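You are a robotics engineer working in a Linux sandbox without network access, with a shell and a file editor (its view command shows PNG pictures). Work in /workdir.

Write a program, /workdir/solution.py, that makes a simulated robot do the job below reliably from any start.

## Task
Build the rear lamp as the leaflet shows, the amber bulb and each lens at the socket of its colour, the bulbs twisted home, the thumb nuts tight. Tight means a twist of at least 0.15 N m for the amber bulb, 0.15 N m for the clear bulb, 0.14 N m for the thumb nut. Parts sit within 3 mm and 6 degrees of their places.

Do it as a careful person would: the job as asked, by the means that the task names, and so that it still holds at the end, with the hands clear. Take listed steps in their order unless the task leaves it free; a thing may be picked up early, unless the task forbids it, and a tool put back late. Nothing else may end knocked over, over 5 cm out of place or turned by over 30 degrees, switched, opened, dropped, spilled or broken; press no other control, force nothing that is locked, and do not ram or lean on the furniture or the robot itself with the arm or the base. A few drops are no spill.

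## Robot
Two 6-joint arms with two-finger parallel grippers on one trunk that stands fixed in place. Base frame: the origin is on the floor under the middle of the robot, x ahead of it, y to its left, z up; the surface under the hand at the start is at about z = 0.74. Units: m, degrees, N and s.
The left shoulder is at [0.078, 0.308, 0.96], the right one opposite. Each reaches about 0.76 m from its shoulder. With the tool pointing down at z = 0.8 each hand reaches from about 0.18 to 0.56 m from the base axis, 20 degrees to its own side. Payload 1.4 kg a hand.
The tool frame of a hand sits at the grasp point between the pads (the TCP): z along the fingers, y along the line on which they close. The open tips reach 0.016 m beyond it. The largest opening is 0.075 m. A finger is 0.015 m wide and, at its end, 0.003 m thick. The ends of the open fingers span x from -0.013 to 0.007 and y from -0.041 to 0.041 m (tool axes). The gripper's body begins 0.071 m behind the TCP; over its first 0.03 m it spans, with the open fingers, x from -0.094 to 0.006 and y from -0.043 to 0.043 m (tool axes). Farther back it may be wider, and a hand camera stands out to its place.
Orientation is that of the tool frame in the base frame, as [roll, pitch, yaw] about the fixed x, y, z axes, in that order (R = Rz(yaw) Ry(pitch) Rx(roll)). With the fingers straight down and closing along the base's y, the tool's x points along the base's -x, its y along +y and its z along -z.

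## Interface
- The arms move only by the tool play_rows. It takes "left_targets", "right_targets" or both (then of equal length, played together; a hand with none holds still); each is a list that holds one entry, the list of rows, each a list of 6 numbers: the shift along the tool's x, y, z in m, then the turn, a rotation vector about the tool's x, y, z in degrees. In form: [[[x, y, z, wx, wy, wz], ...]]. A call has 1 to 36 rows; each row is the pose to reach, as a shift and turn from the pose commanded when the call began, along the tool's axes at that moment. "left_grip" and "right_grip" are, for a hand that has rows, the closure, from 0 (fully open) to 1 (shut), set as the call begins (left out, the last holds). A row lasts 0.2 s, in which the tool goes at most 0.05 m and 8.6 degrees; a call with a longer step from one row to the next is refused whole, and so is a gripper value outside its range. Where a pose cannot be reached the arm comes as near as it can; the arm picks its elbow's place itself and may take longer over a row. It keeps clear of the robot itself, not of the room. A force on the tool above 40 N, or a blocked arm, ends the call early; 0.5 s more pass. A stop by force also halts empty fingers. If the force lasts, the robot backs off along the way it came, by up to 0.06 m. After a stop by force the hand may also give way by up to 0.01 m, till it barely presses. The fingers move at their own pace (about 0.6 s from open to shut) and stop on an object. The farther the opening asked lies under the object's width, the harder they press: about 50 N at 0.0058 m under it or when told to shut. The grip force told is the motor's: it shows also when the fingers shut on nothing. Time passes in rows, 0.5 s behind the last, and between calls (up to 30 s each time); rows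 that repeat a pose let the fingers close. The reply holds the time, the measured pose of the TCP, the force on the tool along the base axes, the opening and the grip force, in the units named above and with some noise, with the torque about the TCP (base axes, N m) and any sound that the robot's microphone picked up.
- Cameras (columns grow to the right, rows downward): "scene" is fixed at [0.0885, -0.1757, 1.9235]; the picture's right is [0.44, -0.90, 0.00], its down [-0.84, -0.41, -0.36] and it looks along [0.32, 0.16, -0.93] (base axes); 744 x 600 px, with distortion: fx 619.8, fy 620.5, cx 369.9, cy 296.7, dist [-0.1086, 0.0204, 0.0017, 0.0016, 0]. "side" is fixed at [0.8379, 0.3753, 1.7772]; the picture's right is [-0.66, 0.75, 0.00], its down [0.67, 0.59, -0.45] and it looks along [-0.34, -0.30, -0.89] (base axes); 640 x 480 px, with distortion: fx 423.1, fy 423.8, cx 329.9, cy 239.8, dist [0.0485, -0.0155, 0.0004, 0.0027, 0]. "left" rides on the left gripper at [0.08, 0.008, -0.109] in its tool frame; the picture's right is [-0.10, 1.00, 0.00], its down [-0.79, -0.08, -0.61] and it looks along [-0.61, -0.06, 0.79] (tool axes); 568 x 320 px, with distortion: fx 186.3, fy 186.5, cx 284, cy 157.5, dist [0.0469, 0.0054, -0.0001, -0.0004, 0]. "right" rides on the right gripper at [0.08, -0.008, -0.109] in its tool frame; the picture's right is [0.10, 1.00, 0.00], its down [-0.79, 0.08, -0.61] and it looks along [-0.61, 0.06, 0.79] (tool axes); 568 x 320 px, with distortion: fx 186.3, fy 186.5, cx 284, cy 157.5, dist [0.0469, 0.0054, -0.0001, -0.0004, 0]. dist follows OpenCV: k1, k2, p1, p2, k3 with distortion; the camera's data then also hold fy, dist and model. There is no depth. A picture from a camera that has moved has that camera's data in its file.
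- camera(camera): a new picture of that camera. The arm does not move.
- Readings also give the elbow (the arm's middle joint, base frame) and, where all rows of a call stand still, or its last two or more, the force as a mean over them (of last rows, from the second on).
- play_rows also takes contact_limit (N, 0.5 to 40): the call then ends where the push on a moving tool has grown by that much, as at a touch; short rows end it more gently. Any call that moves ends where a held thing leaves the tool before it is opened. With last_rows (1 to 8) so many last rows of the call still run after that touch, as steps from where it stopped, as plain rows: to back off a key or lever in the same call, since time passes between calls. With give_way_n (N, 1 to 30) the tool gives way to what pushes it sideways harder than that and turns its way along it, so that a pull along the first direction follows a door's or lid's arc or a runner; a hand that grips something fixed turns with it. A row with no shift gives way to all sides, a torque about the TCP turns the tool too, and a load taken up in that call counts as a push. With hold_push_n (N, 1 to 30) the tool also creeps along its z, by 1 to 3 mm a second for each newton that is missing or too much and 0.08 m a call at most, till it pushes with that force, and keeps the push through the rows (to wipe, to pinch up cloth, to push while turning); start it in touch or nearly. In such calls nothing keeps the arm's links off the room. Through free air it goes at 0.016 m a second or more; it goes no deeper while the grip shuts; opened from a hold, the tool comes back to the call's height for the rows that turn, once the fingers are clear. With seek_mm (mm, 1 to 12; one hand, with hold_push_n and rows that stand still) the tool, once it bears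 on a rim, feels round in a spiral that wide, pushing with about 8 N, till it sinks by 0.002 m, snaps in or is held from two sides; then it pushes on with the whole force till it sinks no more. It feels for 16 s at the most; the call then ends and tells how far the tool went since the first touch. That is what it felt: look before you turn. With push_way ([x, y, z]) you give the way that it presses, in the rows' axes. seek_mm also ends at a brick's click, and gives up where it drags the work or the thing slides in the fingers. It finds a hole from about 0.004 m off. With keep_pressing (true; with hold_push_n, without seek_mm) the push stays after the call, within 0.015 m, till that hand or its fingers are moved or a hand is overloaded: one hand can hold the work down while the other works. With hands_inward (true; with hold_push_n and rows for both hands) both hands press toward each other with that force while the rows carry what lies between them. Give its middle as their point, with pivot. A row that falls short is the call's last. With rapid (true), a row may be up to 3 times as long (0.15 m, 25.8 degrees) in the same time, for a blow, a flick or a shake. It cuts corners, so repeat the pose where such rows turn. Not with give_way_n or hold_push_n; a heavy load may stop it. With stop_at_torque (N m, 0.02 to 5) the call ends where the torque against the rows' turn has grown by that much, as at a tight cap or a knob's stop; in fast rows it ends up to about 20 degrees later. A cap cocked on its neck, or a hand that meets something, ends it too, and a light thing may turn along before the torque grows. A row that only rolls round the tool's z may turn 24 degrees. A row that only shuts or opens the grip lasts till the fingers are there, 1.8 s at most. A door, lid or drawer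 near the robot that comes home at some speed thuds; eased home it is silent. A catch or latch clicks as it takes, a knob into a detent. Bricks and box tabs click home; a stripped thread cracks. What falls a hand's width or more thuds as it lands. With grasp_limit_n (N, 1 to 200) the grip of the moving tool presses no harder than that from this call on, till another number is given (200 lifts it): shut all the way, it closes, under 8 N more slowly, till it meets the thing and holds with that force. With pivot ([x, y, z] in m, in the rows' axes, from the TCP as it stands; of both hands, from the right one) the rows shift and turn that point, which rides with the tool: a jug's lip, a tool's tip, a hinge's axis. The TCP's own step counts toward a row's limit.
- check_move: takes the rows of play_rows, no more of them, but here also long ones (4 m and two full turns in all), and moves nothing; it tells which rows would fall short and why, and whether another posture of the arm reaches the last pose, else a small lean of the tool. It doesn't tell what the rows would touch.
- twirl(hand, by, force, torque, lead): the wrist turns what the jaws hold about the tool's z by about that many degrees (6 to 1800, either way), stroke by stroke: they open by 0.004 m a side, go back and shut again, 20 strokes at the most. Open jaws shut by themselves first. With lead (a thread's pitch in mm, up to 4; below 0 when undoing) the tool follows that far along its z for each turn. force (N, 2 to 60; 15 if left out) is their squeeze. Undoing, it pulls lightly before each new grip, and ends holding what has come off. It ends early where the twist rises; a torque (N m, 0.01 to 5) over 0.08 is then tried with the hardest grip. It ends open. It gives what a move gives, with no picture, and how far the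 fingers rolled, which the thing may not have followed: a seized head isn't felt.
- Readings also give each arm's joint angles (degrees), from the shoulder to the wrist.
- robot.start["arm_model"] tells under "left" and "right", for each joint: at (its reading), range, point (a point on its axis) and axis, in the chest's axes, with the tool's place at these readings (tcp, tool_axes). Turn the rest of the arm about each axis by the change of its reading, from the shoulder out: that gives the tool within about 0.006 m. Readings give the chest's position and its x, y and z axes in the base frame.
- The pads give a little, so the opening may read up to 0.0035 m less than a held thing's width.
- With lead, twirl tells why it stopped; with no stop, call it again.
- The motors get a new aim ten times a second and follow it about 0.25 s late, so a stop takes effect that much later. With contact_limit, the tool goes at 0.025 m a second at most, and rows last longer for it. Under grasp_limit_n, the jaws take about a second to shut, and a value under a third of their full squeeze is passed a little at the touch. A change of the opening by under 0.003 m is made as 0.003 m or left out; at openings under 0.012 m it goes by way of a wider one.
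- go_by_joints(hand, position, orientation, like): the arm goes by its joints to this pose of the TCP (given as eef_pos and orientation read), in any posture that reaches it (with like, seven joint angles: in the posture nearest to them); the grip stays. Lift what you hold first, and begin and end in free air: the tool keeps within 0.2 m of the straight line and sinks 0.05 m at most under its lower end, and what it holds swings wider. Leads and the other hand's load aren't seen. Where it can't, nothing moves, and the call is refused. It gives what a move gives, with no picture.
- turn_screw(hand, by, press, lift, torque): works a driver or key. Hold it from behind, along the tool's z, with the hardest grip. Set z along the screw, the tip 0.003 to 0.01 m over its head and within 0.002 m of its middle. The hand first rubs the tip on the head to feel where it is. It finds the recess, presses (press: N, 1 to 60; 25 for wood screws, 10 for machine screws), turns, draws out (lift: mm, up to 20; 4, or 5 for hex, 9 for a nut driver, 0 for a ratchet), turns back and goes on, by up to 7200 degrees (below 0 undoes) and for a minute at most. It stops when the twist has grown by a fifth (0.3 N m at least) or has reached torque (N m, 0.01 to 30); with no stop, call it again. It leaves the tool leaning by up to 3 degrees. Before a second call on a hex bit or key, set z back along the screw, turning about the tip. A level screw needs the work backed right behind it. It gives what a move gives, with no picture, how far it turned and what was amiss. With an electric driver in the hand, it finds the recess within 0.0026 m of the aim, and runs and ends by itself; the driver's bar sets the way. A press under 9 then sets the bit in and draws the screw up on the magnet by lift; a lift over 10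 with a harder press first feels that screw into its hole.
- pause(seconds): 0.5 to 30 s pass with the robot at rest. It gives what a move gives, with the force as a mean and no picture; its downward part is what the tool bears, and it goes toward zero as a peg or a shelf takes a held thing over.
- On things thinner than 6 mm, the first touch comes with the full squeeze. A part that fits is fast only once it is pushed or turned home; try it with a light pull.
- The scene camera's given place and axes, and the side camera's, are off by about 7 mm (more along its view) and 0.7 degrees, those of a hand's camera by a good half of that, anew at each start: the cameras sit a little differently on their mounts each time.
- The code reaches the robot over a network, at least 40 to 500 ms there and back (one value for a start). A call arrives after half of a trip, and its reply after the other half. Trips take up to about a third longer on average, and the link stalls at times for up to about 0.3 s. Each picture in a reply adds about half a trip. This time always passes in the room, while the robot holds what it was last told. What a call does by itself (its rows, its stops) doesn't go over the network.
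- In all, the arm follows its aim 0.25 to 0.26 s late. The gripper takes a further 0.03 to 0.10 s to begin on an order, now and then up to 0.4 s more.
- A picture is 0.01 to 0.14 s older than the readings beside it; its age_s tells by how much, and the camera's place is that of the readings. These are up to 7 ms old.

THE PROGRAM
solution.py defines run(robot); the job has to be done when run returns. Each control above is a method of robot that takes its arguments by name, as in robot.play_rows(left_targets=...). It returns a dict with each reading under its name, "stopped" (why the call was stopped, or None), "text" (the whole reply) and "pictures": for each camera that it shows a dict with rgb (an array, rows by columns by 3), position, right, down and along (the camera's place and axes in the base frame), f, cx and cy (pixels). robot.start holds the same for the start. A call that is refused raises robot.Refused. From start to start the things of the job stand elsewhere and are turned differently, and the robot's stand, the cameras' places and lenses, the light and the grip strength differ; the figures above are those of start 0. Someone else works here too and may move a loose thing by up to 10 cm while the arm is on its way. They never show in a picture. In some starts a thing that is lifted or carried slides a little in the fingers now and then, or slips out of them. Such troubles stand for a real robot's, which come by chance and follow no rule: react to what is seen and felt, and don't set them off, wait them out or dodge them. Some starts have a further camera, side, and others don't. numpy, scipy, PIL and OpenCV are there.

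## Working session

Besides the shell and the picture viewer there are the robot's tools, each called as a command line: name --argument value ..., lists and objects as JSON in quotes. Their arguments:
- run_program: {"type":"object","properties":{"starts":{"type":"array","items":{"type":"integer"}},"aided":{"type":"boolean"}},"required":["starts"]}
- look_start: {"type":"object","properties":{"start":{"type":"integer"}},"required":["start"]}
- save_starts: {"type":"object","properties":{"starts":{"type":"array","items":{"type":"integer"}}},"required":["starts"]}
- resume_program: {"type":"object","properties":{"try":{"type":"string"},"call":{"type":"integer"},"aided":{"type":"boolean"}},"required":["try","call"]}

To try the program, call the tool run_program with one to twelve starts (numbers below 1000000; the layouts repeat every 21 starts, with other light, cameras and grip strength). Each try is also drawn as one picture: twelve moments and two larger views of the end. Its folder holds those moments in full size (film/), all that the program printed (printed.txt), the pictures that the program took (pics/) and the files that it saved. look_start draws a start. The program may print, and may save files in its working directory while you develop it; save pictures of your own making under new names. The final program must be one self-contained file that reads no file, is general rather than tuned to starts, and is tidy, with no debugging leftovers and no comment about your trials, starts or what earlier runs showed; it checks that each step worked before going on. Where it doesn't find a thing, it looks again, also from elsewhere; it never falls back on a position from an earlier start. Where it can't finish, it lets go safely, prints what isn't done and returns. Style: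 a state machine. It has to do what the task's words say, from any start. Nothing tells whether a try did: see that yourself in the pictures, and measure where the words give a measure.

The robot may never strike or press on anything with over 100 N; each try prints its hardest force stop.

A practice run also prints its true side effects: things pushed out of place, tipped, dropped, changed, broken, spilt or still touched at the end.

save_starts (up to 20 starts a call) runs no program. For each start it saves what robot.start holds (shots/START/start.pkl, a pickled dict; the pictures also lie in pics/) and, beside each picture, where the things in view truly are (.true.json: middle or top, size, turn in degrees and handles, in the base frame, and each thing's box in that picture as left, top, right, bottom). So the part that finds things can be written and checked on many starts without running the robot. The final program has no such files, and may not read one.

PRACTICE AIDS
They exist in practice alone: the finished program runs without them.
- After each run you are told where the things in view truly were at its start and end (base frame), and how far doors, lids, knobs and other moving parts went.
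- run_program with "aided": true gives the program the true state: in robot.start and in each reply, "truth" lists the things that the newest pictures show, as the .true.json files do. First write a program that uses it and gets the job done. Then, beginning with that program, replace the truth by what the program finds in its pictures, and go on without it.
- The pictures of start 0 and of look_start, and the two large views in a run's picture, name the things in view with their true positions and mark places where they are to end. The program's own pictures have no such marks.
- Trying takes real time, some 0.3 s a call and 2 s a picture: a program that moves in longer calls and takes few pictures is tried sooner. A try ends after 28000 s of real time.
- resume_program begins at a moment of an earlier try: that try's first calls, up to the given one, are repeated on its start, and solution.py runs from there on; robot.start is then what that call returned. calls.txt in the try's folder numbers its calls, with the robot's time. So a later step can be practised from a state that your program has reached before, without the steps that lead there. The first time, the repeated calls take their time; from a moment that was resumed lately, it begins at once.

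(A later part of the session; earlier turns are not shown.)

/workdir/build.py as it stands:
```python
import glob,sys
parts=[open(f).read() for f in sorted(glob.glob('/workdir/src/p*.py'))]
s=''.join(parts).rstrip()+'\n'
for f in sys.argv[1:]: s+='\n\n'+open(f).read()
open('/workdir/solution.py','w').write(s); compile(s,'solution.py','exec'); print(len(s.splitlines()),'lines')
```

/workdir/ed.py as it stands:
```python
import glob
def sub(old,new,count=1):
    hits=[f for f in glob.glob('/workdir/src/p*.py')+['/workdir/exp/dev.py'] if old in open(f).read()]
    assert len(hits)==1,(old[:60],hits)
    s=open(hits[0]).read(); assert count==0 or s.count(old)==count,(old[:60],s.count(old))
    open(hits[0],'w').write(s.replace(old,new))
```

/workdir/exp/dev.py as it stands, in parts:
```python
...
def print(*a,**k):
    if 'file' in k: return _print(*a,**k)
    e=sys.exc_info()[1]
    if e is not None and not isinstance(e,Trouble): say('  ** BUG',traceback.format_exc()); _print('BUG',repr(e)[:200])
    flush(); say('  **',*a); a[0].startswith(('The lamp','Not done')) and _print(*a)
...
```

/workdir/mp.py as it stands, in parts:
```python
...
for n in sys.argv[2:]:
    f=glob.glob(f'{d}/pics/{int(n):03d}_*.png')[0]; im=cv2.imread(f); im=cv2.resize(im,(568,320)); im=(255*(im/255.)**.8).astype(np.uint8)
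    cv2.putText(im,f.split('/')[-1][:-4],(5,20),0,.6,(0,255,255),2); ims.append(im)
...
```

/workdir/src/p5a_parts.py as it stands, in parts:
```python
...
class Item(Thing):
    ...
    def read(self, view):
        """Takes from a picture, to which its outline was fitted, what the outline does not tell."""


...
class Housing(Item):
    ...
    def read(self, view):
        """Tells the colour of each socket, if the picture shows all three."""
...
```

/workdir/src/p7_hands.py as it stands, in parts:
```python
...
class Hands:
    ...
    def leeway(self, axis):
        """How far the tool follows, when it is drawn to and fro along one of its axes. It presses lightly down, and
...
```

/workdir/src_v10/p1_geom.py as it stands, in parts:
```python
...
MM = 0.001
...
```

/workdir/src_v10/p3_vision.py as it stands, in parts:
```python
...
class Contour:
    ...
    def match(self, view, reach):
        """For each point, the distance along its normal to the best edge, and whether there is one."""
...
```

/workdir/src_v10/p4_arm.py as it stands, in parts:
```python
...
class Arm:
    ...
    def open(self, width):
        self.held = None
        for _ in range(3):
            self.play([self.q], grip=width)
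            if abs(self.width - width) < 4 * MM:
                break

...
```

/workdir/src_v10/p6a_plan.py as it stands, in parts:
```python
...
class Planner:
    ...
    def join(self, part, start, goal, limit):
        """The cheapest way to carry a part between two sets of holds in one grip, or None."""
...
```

```bash
cd /workdir && sed -n '1,325p' src/p7_hands.py
```

```text
# ---------------------------------------------------------------- what the hands do

PARKED_SWING = rad(90)
PADS = np.array([0, 0, 10 * MM])
SWING = np.sin(np.arange(1, 16) * np.pi / 5)
CROSS = np.vstack([np.outer(SWING, axis) for axis in np.eye(3)[:2]])
TIGHT, SNUG, RUBBING = 0.27, 0.19, 0.08


class Hands:
    """The skills. One arm at a time is out over the bench; the other waits at the side."""

    def __init__(self, world):
        self.world, self.arm = world, None

    def park(self, arm=None):
        arm, self.arm = arm or self.arm, None
        if arm:
            way = Planner(self.world, arm.held).route(arm, np.r_[arm.q[0], FOLDED[1:]])
            arm.travel(way + [np.r_[SIDE[arm.hand] * PARKED_SWING, FOLDED[1:]]], 0.22)

    def go(self, arm, T, opening=None):
        goal = arm.reading_for(T)
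        if np.isnan(goal).any():
            raise Trouble(f"the {arm.hand} arm cannot reach that far")
        if arm is not self.arm:
            self.park()
            self.arm = arm
            arm.travel([np.r_[np.clip(goal[0], -rad(45), rad(45)), FOLDED[1:]]], 0.22)
        if opening is not None and abs(arm.width - opening) > 2 * MM:
            arm.open(opening)
        arm.travel(Planner(self.world, arm.held).route(arm, goal), 0.12 if arm.held else 0.2)

    def rise(self, height=0.05):
        arm = self.arm
        if np.isnan(arm.reading_for(shift(z=height) @ arm.T)).any():
            arm.travel([arm.q + RAISE * height / 0.08], 0.06)
        else:
            arm.glide(shift(z=height) @ arm.T, free=False)

    def view(self, point, distance, turn=0.0, arms=None):
        """Brings a camera, with open fingers, to where it sees a point well."""
        self.go(*Planner(self.world).viewpoint(point, distance, turn, arms), OPENING)

    def expect(self, item):
        """Looks at a thing that has to be in view, if need be also from higher up, and gives the picture."""
        for _ in range(2):
            item.loosen(spread(0.4, 0.02, 0.02, 0.15))
            view = self.world.look(self.arm, item)
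            if self.world.identify(self.arm, view, item):
                return view
            self.rise()
        item.status = Status.SPOTTED
        raise Trouble(f"the {item.name} is not where it was")

    def see_held(self, view):
        """Fits the held part to a picture, where it was gripped or, if it has slid in the fingers, near there."""
        arm, part = self.arm, self.arm.held
        carry = lever(part.T[:3, 3] - apply(arm.T, PADS)) @ part.axes()
        slide = carry @ np.diag(np.r_[np.array([3, 0.3, 3]) * MM, rad([1, 4, 1]) * part.swivel] ** 2) @ carry.T
        part.loosen(slide / 40)
        self.world.observe(arm, view, part, [Stance(part.T, slide, 0.15)], sure=0.6)

    def still_holds(self):
        """Squeezes again, and tells whether the part is still there."""
        arm = self.arm
        part, arm.held = arm.held, None
        arm.shut(part.force)
        if arm.width > arm.held_width / 2:
            arm.held = part
        else:
            self.world.note_fall(part)
        return arm.held is not None

    # Carrying

    def pick_up(self, part, way):
        """Tells whether the part is held; it is left alone if it turns out to lie otherwise than planned for."""
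        arm = way.arm

        def tool(height=0.0):
            return shift(z=height) @ part.T @ way.spin @ way.grip.tool

        planned, part.fumbles = tool(), part.fumbles + 1
        if part.fumbles > 4:
            self.world.dismiss(part)
            raise Trouble(f"the {part.name} cannot be gripped where it seems to be")
        opening, (least, most) = (WALL_OPENING, WALL_WIDTHS) if way.grip.by_wall else (way.opening, part.widths)
        self.go(arm, tool(0.05), opening)
        for height in (0.022, 0.0):
            self.expect(part)
            change = gap(planned, tool())
            if norm(change[:3]) > 8 * MM or norm(change[3:]) > rad(10):
                self.rise(0.03)
                return False
            arm.glide(tool(height), 0.04, free=height > 0)
        part.status = Status.SPOTTED
        arm.settle(tool(), 2 * MM, 2.5 * MM)
        if gap(tool(), arm.T)[2] > 6 * MM:
            raise Trouble(f"the fingers did not get down to the {part.name}")
        if apply(tool(), TIP)[:, 2].min() < BENCH + 1.5 * MM:
            arm.sink(tool(-3 * MM)[2, 3])
        arm.shut(part.force)
        if not least < arm.width < most:
            part.fallen = True
            raise Trouble(f"the grip on the {part.name} is {arm.width / MM:.0f} mm wide")
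        local = inv(arm.T) @ part.T @ way.spin
        local[1, 3] -= apply(local, way.grip.tool[:3, 3])[1]
        carry = lever(arm.T[:3, :3] @ (local[:3, 3] - PADS))
        part.put(arm.T @ local, carry @ part.in_hand @ carry.T, arm)
        part.status, part.nudges, part.fumbles, part.missed_at, part.pressed = Status.KNOWN, 0, 0, (), False
        arm.held, arm.held_width = part, arm.width
        self.rise()
        self.see_held(self.world.picture(arm))
        return True

    def end_spin(self, goal, lenient=True):
        """The spin in which the held part can be brought to a pose with ease; if lenient, at all, if need be atilt."""
        arm, part = self.arm, self.arm.held
        planner, tool = Planner(self.world, part, lenient=lenient), inv(part.local)
        for lean in rad([0, 2, -2, 4, -4] if lenient else [0]):
            spins = part.spins @ pose(rot(tool[:3, 1] * lean))
            cost, i = planner.cheapest(arm, goal @ spins @ tool, part.release)
            if cost < (np.inf if lenient else 4):
                return spins[i]
        return None

    def let_go(self, T, cov, parent=None):
        part = self.arm.held
        part.put(T, cov, parent)
        self.arm.open(part.release if parent else part.opening)
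        self.rise()

    def set_down(self, goal):
        arm, part, spin = self.arm, self.arm.held, self.end_spin(goal)
        if spin is None:
            raise Trouble(f"there is no way to put the {part.name} down")
        self.go(arm, shift(z=0.04) @ goal @ spin @ inv(part.local))
        self.see_held(self.world.look(arm))
        arm.glide(shift(z=-2 * MM) @ goal @ spin @ inv(part.local), 0.04, free=False)
        if isinstance(part, Lens) and abs(goal[2, 2]) < 0.7:
            self.fold_down(part)
            goal = part.upright(0, 0)
        part.status = Status.SPOTTED
        self.let_go(shift(*gap(goal @ spin, part.T)[:2]) @ goal, spread(2.5, 0.3, 0.3, 3))
        if not self.world.identify(arm, self.world.look(arm, part), part):
            part.fallen = True

    def fold_down(self, lens):
        """A lens held on edge by its flange swivels upright in a light grip, as that edge drags on the bench."""
        arm = self.arm
        arm.shut(12)
        back = -unit(lens.T[:3, 2] * (1, 1, 0))
        arm.glide(shift(z=-4 * MM) @ arm.T, 0.03, free=False)
        arm.glide(moved(arm.T, np.r_[(45 * back - 20 * UP) * MM, 0.4 * np.cross(UP, arm.T[:3, 2])]), 0.03, free=False)

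    def put_aside(self):
        """Puts the held part down: a plate on its rest, any other at a free spot clear of the housing, at a pinch
        just as it hangs."""
        part, housing, as_held = self.arm.held, self.world.housing, []
        if isinstance(part, Plate):
            goals = [self.world.rests[part].T @ shift(0, y * MM, part.raised) for y in (0, 20, -20)]
        else:
            around = apply(housing.T, box((-200, 200), (-90, 90), (0, 0)))
            spots = Planner(self.world, part).free_spots(part, [around])
            spots.sort(key=lambda spot: spot[0] + 5 * norm(spot[1] - part.middle()[:2]))
            goals = [T for _, (x, y) in spots for T in part.set_downs(x, y)]
            as_held = [part.resting(part.T[:3, :3], x, y) for _, (x, y) in spots]
        options = (T for lenient in (False, True) for T in goals + as_held * lenient
                   if self.end_spin(T, lenient) is not None)
        self.set_down(next(options, goals[0]))

    def slide(self, T, offsets):
        """Slides the tool through those offsets from a pose that it can reach."""
        path = self.arm.reading_for(np.array([shift(*offset) for offset in offsets]) @ T)
        self.arm.follow([self.arm.q] + [q for q in path if not np.isnan(q).any()], free=False)

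    def stir(self, T, radius):
        """Slides the tool from a pose out to a circle, round it, and back."""
        a = np.linspace(0, 3 * np.pi, 16)[1:]
        r = radius * np.minimum(np.minimum(a, 3 * np.pi - a) / (np.pi / 2), 1)
        self.slide(T, zip(r * np.cos(a), r * np.sin(a)))

    def fit(self, offsets):
        """Lowers the held part into its seat, and lets go. The offsets to try are steps along and across the way
        in which its place is least sure."""
        arm, part, housing = self.arm, self.arm.held, self.world.housing
        spin = self.end_spin(part.at_release(housing))
        if spin is None:
            raise Trouble(f"there is no way to bring the {part.name} to its seat")

        def tool(height):
            return shift(*beyond) @ part.over_seat(housing, height) @ spin @ inv(part.local)

        beyond = np.zeros(3)
        self.go(arm, tool(part.hover + 0.035))
        self.see_held(self.expect(housing))
        enter = {Reflector: self.hook_in, Bulb: self.plug_in, Nut: self.thread_on}.get(type(part), self.feel_in)
        for step in offsets:
            arm.glide(tool(part.hover), 0.04)
            view = self.world.look(arm, housing)
            self.world.observe(arm, view, housing)
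            self.see_held(view)
            housing.loosen(spread(0.7, 0.02, 0.02, 0.3))
            beyond = np.r_[self.world.unsure_ways(part, housing) @ step, 0]
            beyond *= part.catch * (1 + 0.8 * ramp(sight_slope(arm, arm.T), -0.6, -0.3))
            if enter(part, tool) or not self.withdraw(part):
                if part.aim < part.mouth - 10 * MM:
                    arm.glide(shift(z=tool(part.aim)[2, 3] - arm.T[2, 3]) @ arm.T, 0.03, free=False)
                part.status, part.turned = Status.SEATED, 0.0
                return self.let_go(part.over_seat(housing, part.seat), part.in_seat, housing)
        raise Trouble(f"the {part.name} does not go in")

    def withdraw(self, part):
        """Lifts the held part off its seat, and tells whether it came free. If the housing hangs on it, it is
        lowered again."""
        arm, low, height = self.arm, self.arm.T, part.hover - part.mouth + 10 * MM
        self.rise(height)
        stuck = arm.force[2] < -4.5 and gap(low, arm.T)[2] < height - 8 * MM
        if stuck:
            arm.glide(low, 0.03, free=False)
        return not stuck

    def feel_in(self, part, tool):
        """Sinks the hovering part a little past the mouth of its seat, and stirs it there while it is caught."""
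        arm = self.arm
        arm.settle(tool(part.hover), 0.9 * MM)
        for probe in map(tool, part.probes):
            arm.sink(probe[2, 3])
            # An arm that bears on something creeps outward.
            centre = shift(*outward(arm, probe) * -1.5 * MM + UP * MM) @ probe
            for radius in (3 * MM, 5 * MM):
                if gap(probe, arm.T)[2] > 3.5 * MM:
                    self.stir(centre, radius)
            if gap(probe, arm.T)[2] > 4 * MM:
                return False
        return True

    def plug_in(self, bulb, tool):
        """Where along its length a bulb is held is not sure. So it is also in if it stays a little high, but is
        held from all sides."""
        return self.feel_in(bulb, tool) or gap(tool(bulb.mouth), self.arm.T)[2] < -4 * MM and self.is_caught()

    def thread_on(self, nut, tool):
        """A nut sinks too little on its stud to feel that. It is stirred lightly on the stud's tip, until it is
        held there from all sides."""
        arm, probe = self.arm, tool(nut.aim)
        arm.settle(tool(nut.hover), 0.9 * MM)
        arm.sink(probe[2, 3])
        centre = shift(*outward(arm, probe) * -1.5 * MM + UP * (gap(probe, arm.T)[2] - 2 * MM)) @ probe
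        for radius in (5 * MM, 8 * MM):
            self.stir(centre, radius)
            if self.is_caught():
                return -2 * MM < gap(probe, arm.T)[2] < 9 * MM
        return False

    def is_caught(self):
        return all(self.leeway(axis) < 3.7 * MM for axis in (1, 0))

    def leeway(self, axis):
        """How far the tool follows, when it is drawn to and fro along one of its axes. It presses lightly down, and
        a little more on its way outward, where it tends to ride up."""
        arm, ends = self.arm, []
        centre, way = shift(z=-2 * MM) @ arm.T, unit(arm.T[:3, axis] * (1, 1, 0))
        for pull in (way, -way):
            dip = 0.22 * max(pull @ outward(arm, centre), 0)
            self.slide(centre, np.outer((0, 3, 6, 8, 8), (pull - dip * UP) * MM))
            ends.append(arm.T[:3, 3] @ way)
        return ends[0] - ends[1]

    def hook_in(self, part, tool):
        """A reflector fits its socket closely: it is set down tilted and a little short, wiggled outward with
        hardly any pressure until the low edge of its hole meets the socket, and then set straight."""
        arm, mouth = self.arm, (tool(part.mouth) @ part.local)[:3, 3]
        out = outward(arm, tool(part.mouth))
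        side = np.cross(out, UP)

        def tilted(tilt, beyond, over, aside=0):
            turn = pose(rot(side * rad(tilt)), mouth + (out * beyond + UP * over + side * aside) * MM)
            return turn @ pose(p=-mouth) @ tool(part.mouth)

        tilt = next((t for t in (9, 6, 3) if posture_cost(arm, tilted(t, 7, 0), 0) < np.inf), 0)
        arm.glide(tilted(tilt, -3, 7), 0.03)
        arm.settle(tilted(tilt, -3, 7), 1.2 * MM)
        arm.follow([arm.reading_for(tilted(tilt, -3, over)) for over in (5, 2, -1, -3, -4)], free=False)
        level, t = (part.T[2, 3] - mouth[2]) / MM + 0.3, np.linspace(0, 1, 21)
        path = zip(10 * ramp(t, 0, 0.67) - 3, level - 5.3 * ramp(t, 0.4, 1), 4 * np.sin(4 * np.pi * t))
        arm.follow([arm.reading_for(tilted(tilt, *point)) for point in path], free=False)
        if part.T[2, 3] > mouth[2] - 1.5 * MM:
            return False
        arm.glide(tilted(0, 0, -10), 0.025, free=False)
        return part.T[2, 3] < mouth[2] - 4 * MM

    def rub_in(self, part, hanging):
        """Presses a part that may hang as given into its seat. Tells whether it was down at all its points."""
        points = sorted(part.presses, key=lambda point: -apply(hanging, point)[2])
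        return all([self.press(part, point, apply(hanging, point) - apply(part.T, point)) for point in points[:1]]
                   + [self.press(part, point, np.zeros(3)) for point in points[1:]])

    def press(self, part, point, off):
        """Sets the shut fingertips on a point that is off as given, and rubs it to and fro across its place,
        where it can drop in. Tells whether it is down."""
        poses = np.array([pinch_above(apply(part.T, point), pitch, yaw)
                          for pitch in (0, 15, 30) for yaw in rad(np.arange(0, 360, 15))])
        planner = Planner(self.world, part, lenient=True)
        ways = [(*planner.cheapest(arm, shift(z=2 * MM) @ poses, 0), arm) for arm in self.world.arms]
        cost, i, arm = min(ways, key=lambda way: way[0] + (way[2] is not self.arm))
        if cost == np.inf:
            return True
        self.go(arm, shift(*off + UP * 0.035) @ poses[i], 0)
        self.world.look(arm)
        arm.glide(shift(*off[:2], -2 * MM) @ poses[i], 0.03, free=False)
        way = heading(-off if norm(off[:2]) > 3 * MM else self.world.housing.T[:3, 1])
        centre = shift(*outward(arm, poses[i]) * -3 * MM) @ poses[i]
        height = gap(poses[i], arm.T)[2]
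        for turn in rad([0, 45, 90]):
            if height > 2 * MM or turn == 0 and isinstance(part, Plate):
                self.slide(centre, part.rub * CROSS @ rot_z(way + turn).T + UP * (height - 5.5 * MM))
                arm.glide(shift(z=-2 * MM) @ centre, 0.03, free=False)
                height = gap(poses[i], arm.T)[2]
        self.rise()
        return height < 3.5 * MM

    # Turning
```

```bash
cd /workdir && ls runs/088_start201/pics | grep png | sed 's/.png//' | sort -n | tail -85 | tr '\n' ' '
```

```text
547_right 549_right 555_right 557_right 559_right 567_right 570_right 572_right 578_right 581_right 583_right 595_right 598_right 600_right 605_right 607_right 609_right 616_right 620_right 623_right 625_right 630_right 632_right 634_right 642_right 647_right 654_right 661_right 663_right 666_right 668_right 675_right 677_right 679_right 694_right 696_right 722_right 748_right 781_right 817_right 819_right 826_right 828_right 830_right 843_right 856_right 870_right 872_right 874_right 894_right 908_right 928_right 945_right 961_right 965_right 969_right 972_right 976_right 978_right 985_right 987_right 989_right 1002_right 1018_right 1034_right 1036_right 1038_right 1053_right 1067_right 1080_right 1099_right 1112_right 1115_right 1119_right 1122_right 1126_right 1128_right 1135_right 1137_right 1139_right 1157_left 1159_left 1185_left 1211_left 1246_left 
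```

```bash
cd /workdir && cat > mc.py <<'EOF'
import sys,glob,cv2,numpy as np
d=sys.argv[1]; c=list(map(int,sys.argv[2].split(','))); ims=[]
for n in sys.argv[3:]:
    f=glob.glob(f'{d}/pics/{int(n):03d}_*.png')[0]; im=cv2.imread(f)[c[1]:c[3],c[0]:c[2]]; k=420/im.shape[1]; im=cv2.resize(im,None,fx=k,fy=k,interpolation=cv2.INTER_CUBIC); im=(255*(im/255.)**.7).astype(np.uint8)
    cv2.putText(im,f.split('/')[-1][:-4],(5,20),0,.6,(0,255,255),2); ims.append(im)
cols=4
while len(ims)%cols: ims.append(0*ims[0])
cv2.imwrite('v/m.jpg',np.vstack([np.hstack(ims[i:i+cols]) for i in range(0,len(ims),cols)]),[1,88])
EOF
python3 mc.py runs/088_start201 184,60,384,210 830 843 856 870 872 874 894 908 928 945 961 965 969 972 976 978
```

```text
(no output)
```

View /workdir/v/m.jpg

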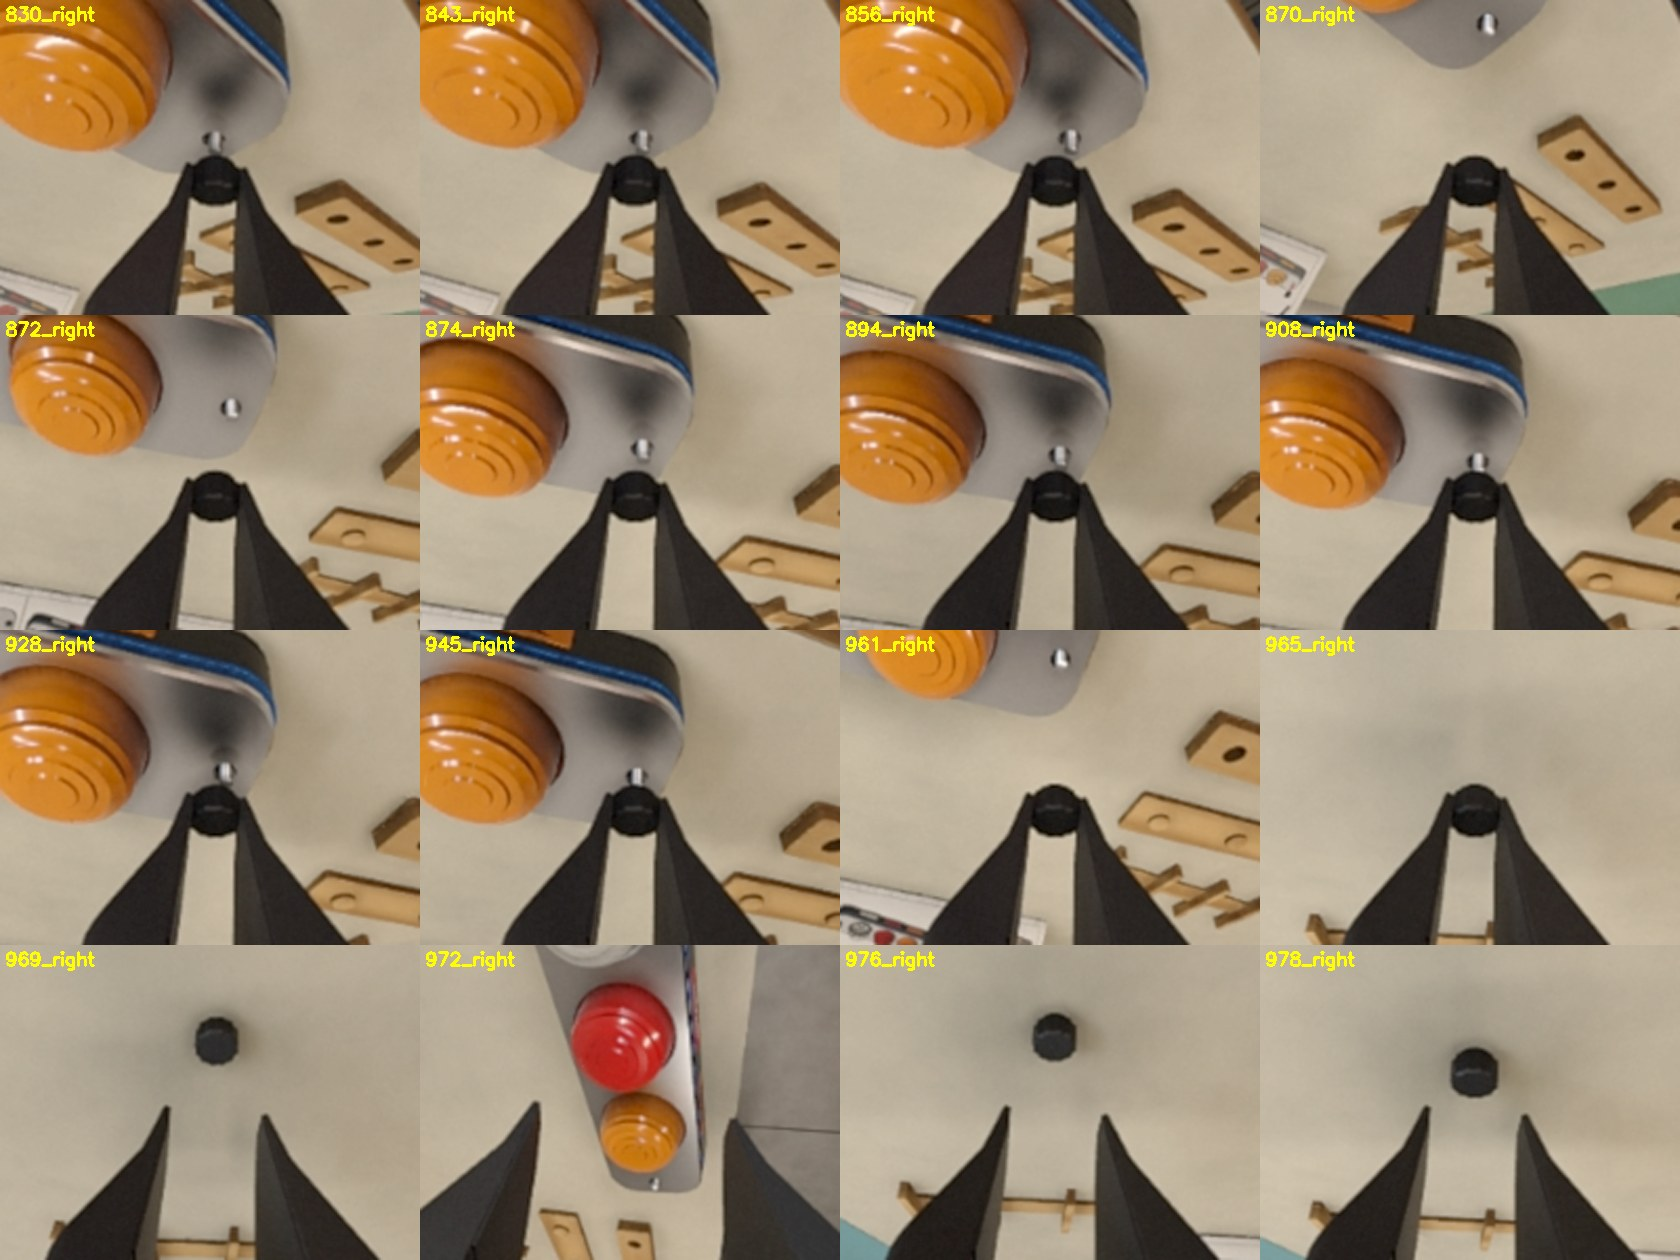

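```bash
cd /workdir && python3 - <<'EOF'
import glob,os
d='runs/088_start201'
L=[l.split() for l in open(d+'/calls.txt') if l[0].isdigit()]
cams=[int(l[0]) for l in L if l[-1]=='camera']
fs=sorted(int(os.path.basename(f).split('_')[0]) for f in glob.glob(d+'/pics/*.png') if not os.path.basename(f).startswith('000'))
m=dict(zip(fs[::-1],cams[::-1]))
print({k:m[k] for k in fs if 815<k<1160})
a=m[830]
print(' '.join(f"{l[0]}:{float(l[1]):.1f}{'' if l[-1]=='play_rows' else l[-1][0]}" for l in L[a-3:a+90]))
EOF
grep -h "leeway\|stir" runs/089_start201/log.txt | tail -12; cat runs/086*/log.txt runs/085*/log.txt | grep -E "leeway|stir|settled|unsure|release" | cut -c1-120
```

```text
{817: 756, 819: 758, 826: 765, 828: 767, 830: 769, 843: 781, 856: 794, 870: 808, 872: 810, 874: 812, 894: 831, 908: 845, 928: 864, 945: 881, 961: 897, 965: 900, 969: 904, 972: 907, 976: 911, 978: 913, 985: 920, 987: 922, 989: 924, 1002: 937, 1018: 952, 1034: 968, 1036: 970, 1038: 972, 1053: 987, 1067: 1000, 1080: 1013, 1099: 1032, 1112: 1045, 1115: 1047, 1119: 1051, 1122: 1054, 1126: 1058, 1128: 1060, 1135: 1067, 1137: 1069, 1139: 1071, 1157: 1089, 1159: 1091}
767:1452.9c 768:1455.5 769:1455.6c 770:1458.0 771:1460.3 772:1461.9 773:1465.7 774:1467.6 775:1469.4 776:1473.2 777:1475.1 778:1476.9 779:1478.4 780:1479.8 781:1480.0c 782:1482.4 783:1484.7 784:1486.9 785:1488.5 786:1492.3 787:1494.1 788:1496.0 789:1499.8 790:1501.7 791:1503.5 792:1504.9 793:1506.3 794:1506.5c 795:1508.9 796:1510.6 797:1514.5 798:1516.3 799:1518.1 800:1522.0 801:1523.8 802:1525.6 803:1527.5 804:1529.3 805:1530.7 806:1531.5 807:1533.5 808:1533.7c 809:1536.4 810:1536.5c 811:1539.1 812:1539.2c 813:1541.7 814:1544.2 815:1546.4 816:1548.7 817:1551.0 818:1552.7 819:1556.5 820:1558.3 821:1560.2 822:1562.0 823:1563.8 824:1567.6 825:1569.5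 826:1571.3 827:1573.1 828:1574.9 829:1576.3 830:1577.9 831:1578.0c 832:1580.5 833:1582.7 834:1584.3 835:1588.3 836:1590.1 837:1591.9 838:1593.8 839:1595.6 840:1599.4 841:1601.4 842:1603.2 843:1604.7 844:1606.1 845:1606.2c 846:1608.8 847:1611.0 848:1613.2 849:1615.5 850:1617.7 851:1619.4 852:1623.2 853:1625.0 854:1626.8 855:1628.7 856:1630.5 857:1634.3 858:1636.2 859:1638.0
  stir [1.2 0.2 8.6] [-0.7 -1.4  6. ]
  stir [ 1.4 -1.8  9.3] [-2.5 -0.7  1. ]
  stir [2.4 1.5 2.7] [ 0.7 -0.2  1.9]
  stir [2.7 0.7 2. ] [0.3 0.5 4.8]
  leeway 1 3.0 inH [-139.2   -1.7   46.2]
  leeway 0 0.9 inH [-138.3   -1.    46.2]
  stir [1.7 1.9 2. ] [ 0.2 -0.5  5.4]
  leeway 1 3.7 inH [136.7  -2.5  47.1]
  leeway 0 11.2 inH [143.9 -10.   46. ]
  stir [11.3  6.3  1.4] [-5.4 -5.4  1.4]
  leeway 1 3.0 inH [137.2  -0.4  47.1]
  leeway 0 0.4 inH [136.8   0.1  46. ]
  unsure [1.2 0.8] z 0.9 major 31 sight 52 -0.77 tool y 137
  settled [ 0.8  0.4 -0.1] 5
  stir [1.3 0.6 2. ] [1.4 1.  5.9]
  leeway 1 3.3 inH [-138.5    0.1   45.9]
  leeway 0 8.1 inH [-142.6    5.6   46.7]
  stir [5.5 6.7 1.5] [-5.5 -5.8  1.4]
  leeway 1 2.2 inH [-138.8    0.1   45.6]
  leeway 0 1.1 inH [-140.2   -0.8   45.8]
  release thumb nut off [-2.2 -0.8 -2.2] tilt 1.2 F [-6.3 -7.1  1.3]
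  unsure [1.3 0.9] z 0.8 major 29 sight 52 -0.66 tool y 138
  settled [0.8 0.1 1.4] 0
  stir [1.4 1.1 2. ] [1.6 0.4 8. ]
  leeway 1 2.0 inH [136.4  -0.7  48.8]
  leeway 0 1.4 inH [137.5   0.2  48.6]
  release thumb nut off [-0.5  0.2  0.6] tilt 1.3 F [-6.7 -6.6  0.4]
```

```bash
cd /workdir && python3 - <<'EOF'
import glob,re,numpy as np
rows=[]
for d in sorted(glob.glob('runs/08[0-79]_*')):
    try: L=open(d+'/log.txt').read().split('\n')
    except: continue
    item=''
    for i,l in enumerate(L):
        m=re.match(r'[A-Z]+ (.*) @',l)
        if m: item=m.group(1)
        m=re.match(r'  leeway (\d) (\S+) inH \[(.*)\]',l)
        if m and 'nut' in item:
            p=np.array(m.group(3).split(),float); rows.append((d[5:],int(m.group(1)),float(m.group(2)),np.hypot(abs(p[0])-138,p[1]),p[2],L[i+1][:22]))
for ax in (1,0):
    v=np.array([r[2] for r in rows if r[1]==ax]); print(ax,len(v),np.histogram(v,np.r_[-5,np.arange(0,15,.5)])[0])
for r in rows:
    if 3.3<=r[2]<8: print(r[0],r[1],r[2],'off %.1f z %.1f'%r[3:5],r[5])
EOF
```

```text
1 84 [ 0  0  3  0  8 17 19 20  6  1  0  1  0  1  2  1  0  1  1  1  0  0  1  0
  0  1  0  0  0  0]
0 70 [ 0  3 12 23  8  3  1  2  0  0  0  0  0  0  1  1  0  3  1  4  0  1  0  3
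  1  0  0  1  0  0]
084_start54 1 3.8 off 2.3 z 49.2   stir [ 2.8 -1.   2.5
084_start54 1 6.7 off 1.6 z 48.1   withdraw True [ 0.  
084_start54 1 3.4 off 2.1 z 48.0   leeway 0 9.2 inH [14
084_start54 1 3.3 off 1.1 z 47.9   leeway 0 9.3 inH [14
084_start54 1 7.0 off 2.6 z 47.7   stir [2.9 1.9 1.5] [
084_start71 1 3.9 off 1.9 z 47.4   stir [ 2.8 -0.9  2.2
084_start71 1 4.0 off 2.5 z 46.7   withdraw True [-1.  
084_start71 1 3.5 off 2.2 z 47.6   leeway 0 1.9 inH [-1
084_start76 1 3.4 off 1.5 z 45.9   leeway 0 1.3 inH [13
084_start77 1 6.3 off 2.0 z 46.2   withdraw True [-1.1 
084_start77 0 7.4 off 7.0 z 46.4   stir [8.7 6.5 1.8] [
084_start77 1 6.8 off 14.1 z 44.0   withdraw True [ 0.  
084_start77 0 6.9 off 6.2 z 46.4   stir [4.2 3.3 1.9] [
084_start77 1 5.1 off 3.7 z 49.3   stir [4.7 2.6 0.9] [
086_start77 1 3.3 off 0.5 z 45.9   leeway 0 8.1 inH [-1
087_start111 1 3.3 off 2.0 z 45.1   leeway 0 1.3 inH [13
087_start141 1 3.3 off 4.8 z 49.6   leeway 0 11.1 inH [-
087_start141 1 3.9 off 8.5 z 42.9   withdraw True [ 0.1 
089_start201 1 3.7 off 2.8 z 47.1   leeway 0 11.2 inH [1
089_start209 1 3.6 off 1.7 z 48.9   leeway 0 16.0 inH [-
```

```bash
cd /workdir && python3 - <<'EOF'
from ed import sub
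sub('''        return all(self.leeway(axis) < 3.7 * MM for axis in (1, 0))
''','''        """Whether the held part cannot be drawn aside. The fingers give more along the line on which they close."""
        return self.leeway(1) < 5 * MM and self.leeway(0) < 3.7 * MM
''')
EOF
python3 build.py exp/dev.py
```

```text
2924 lines
```

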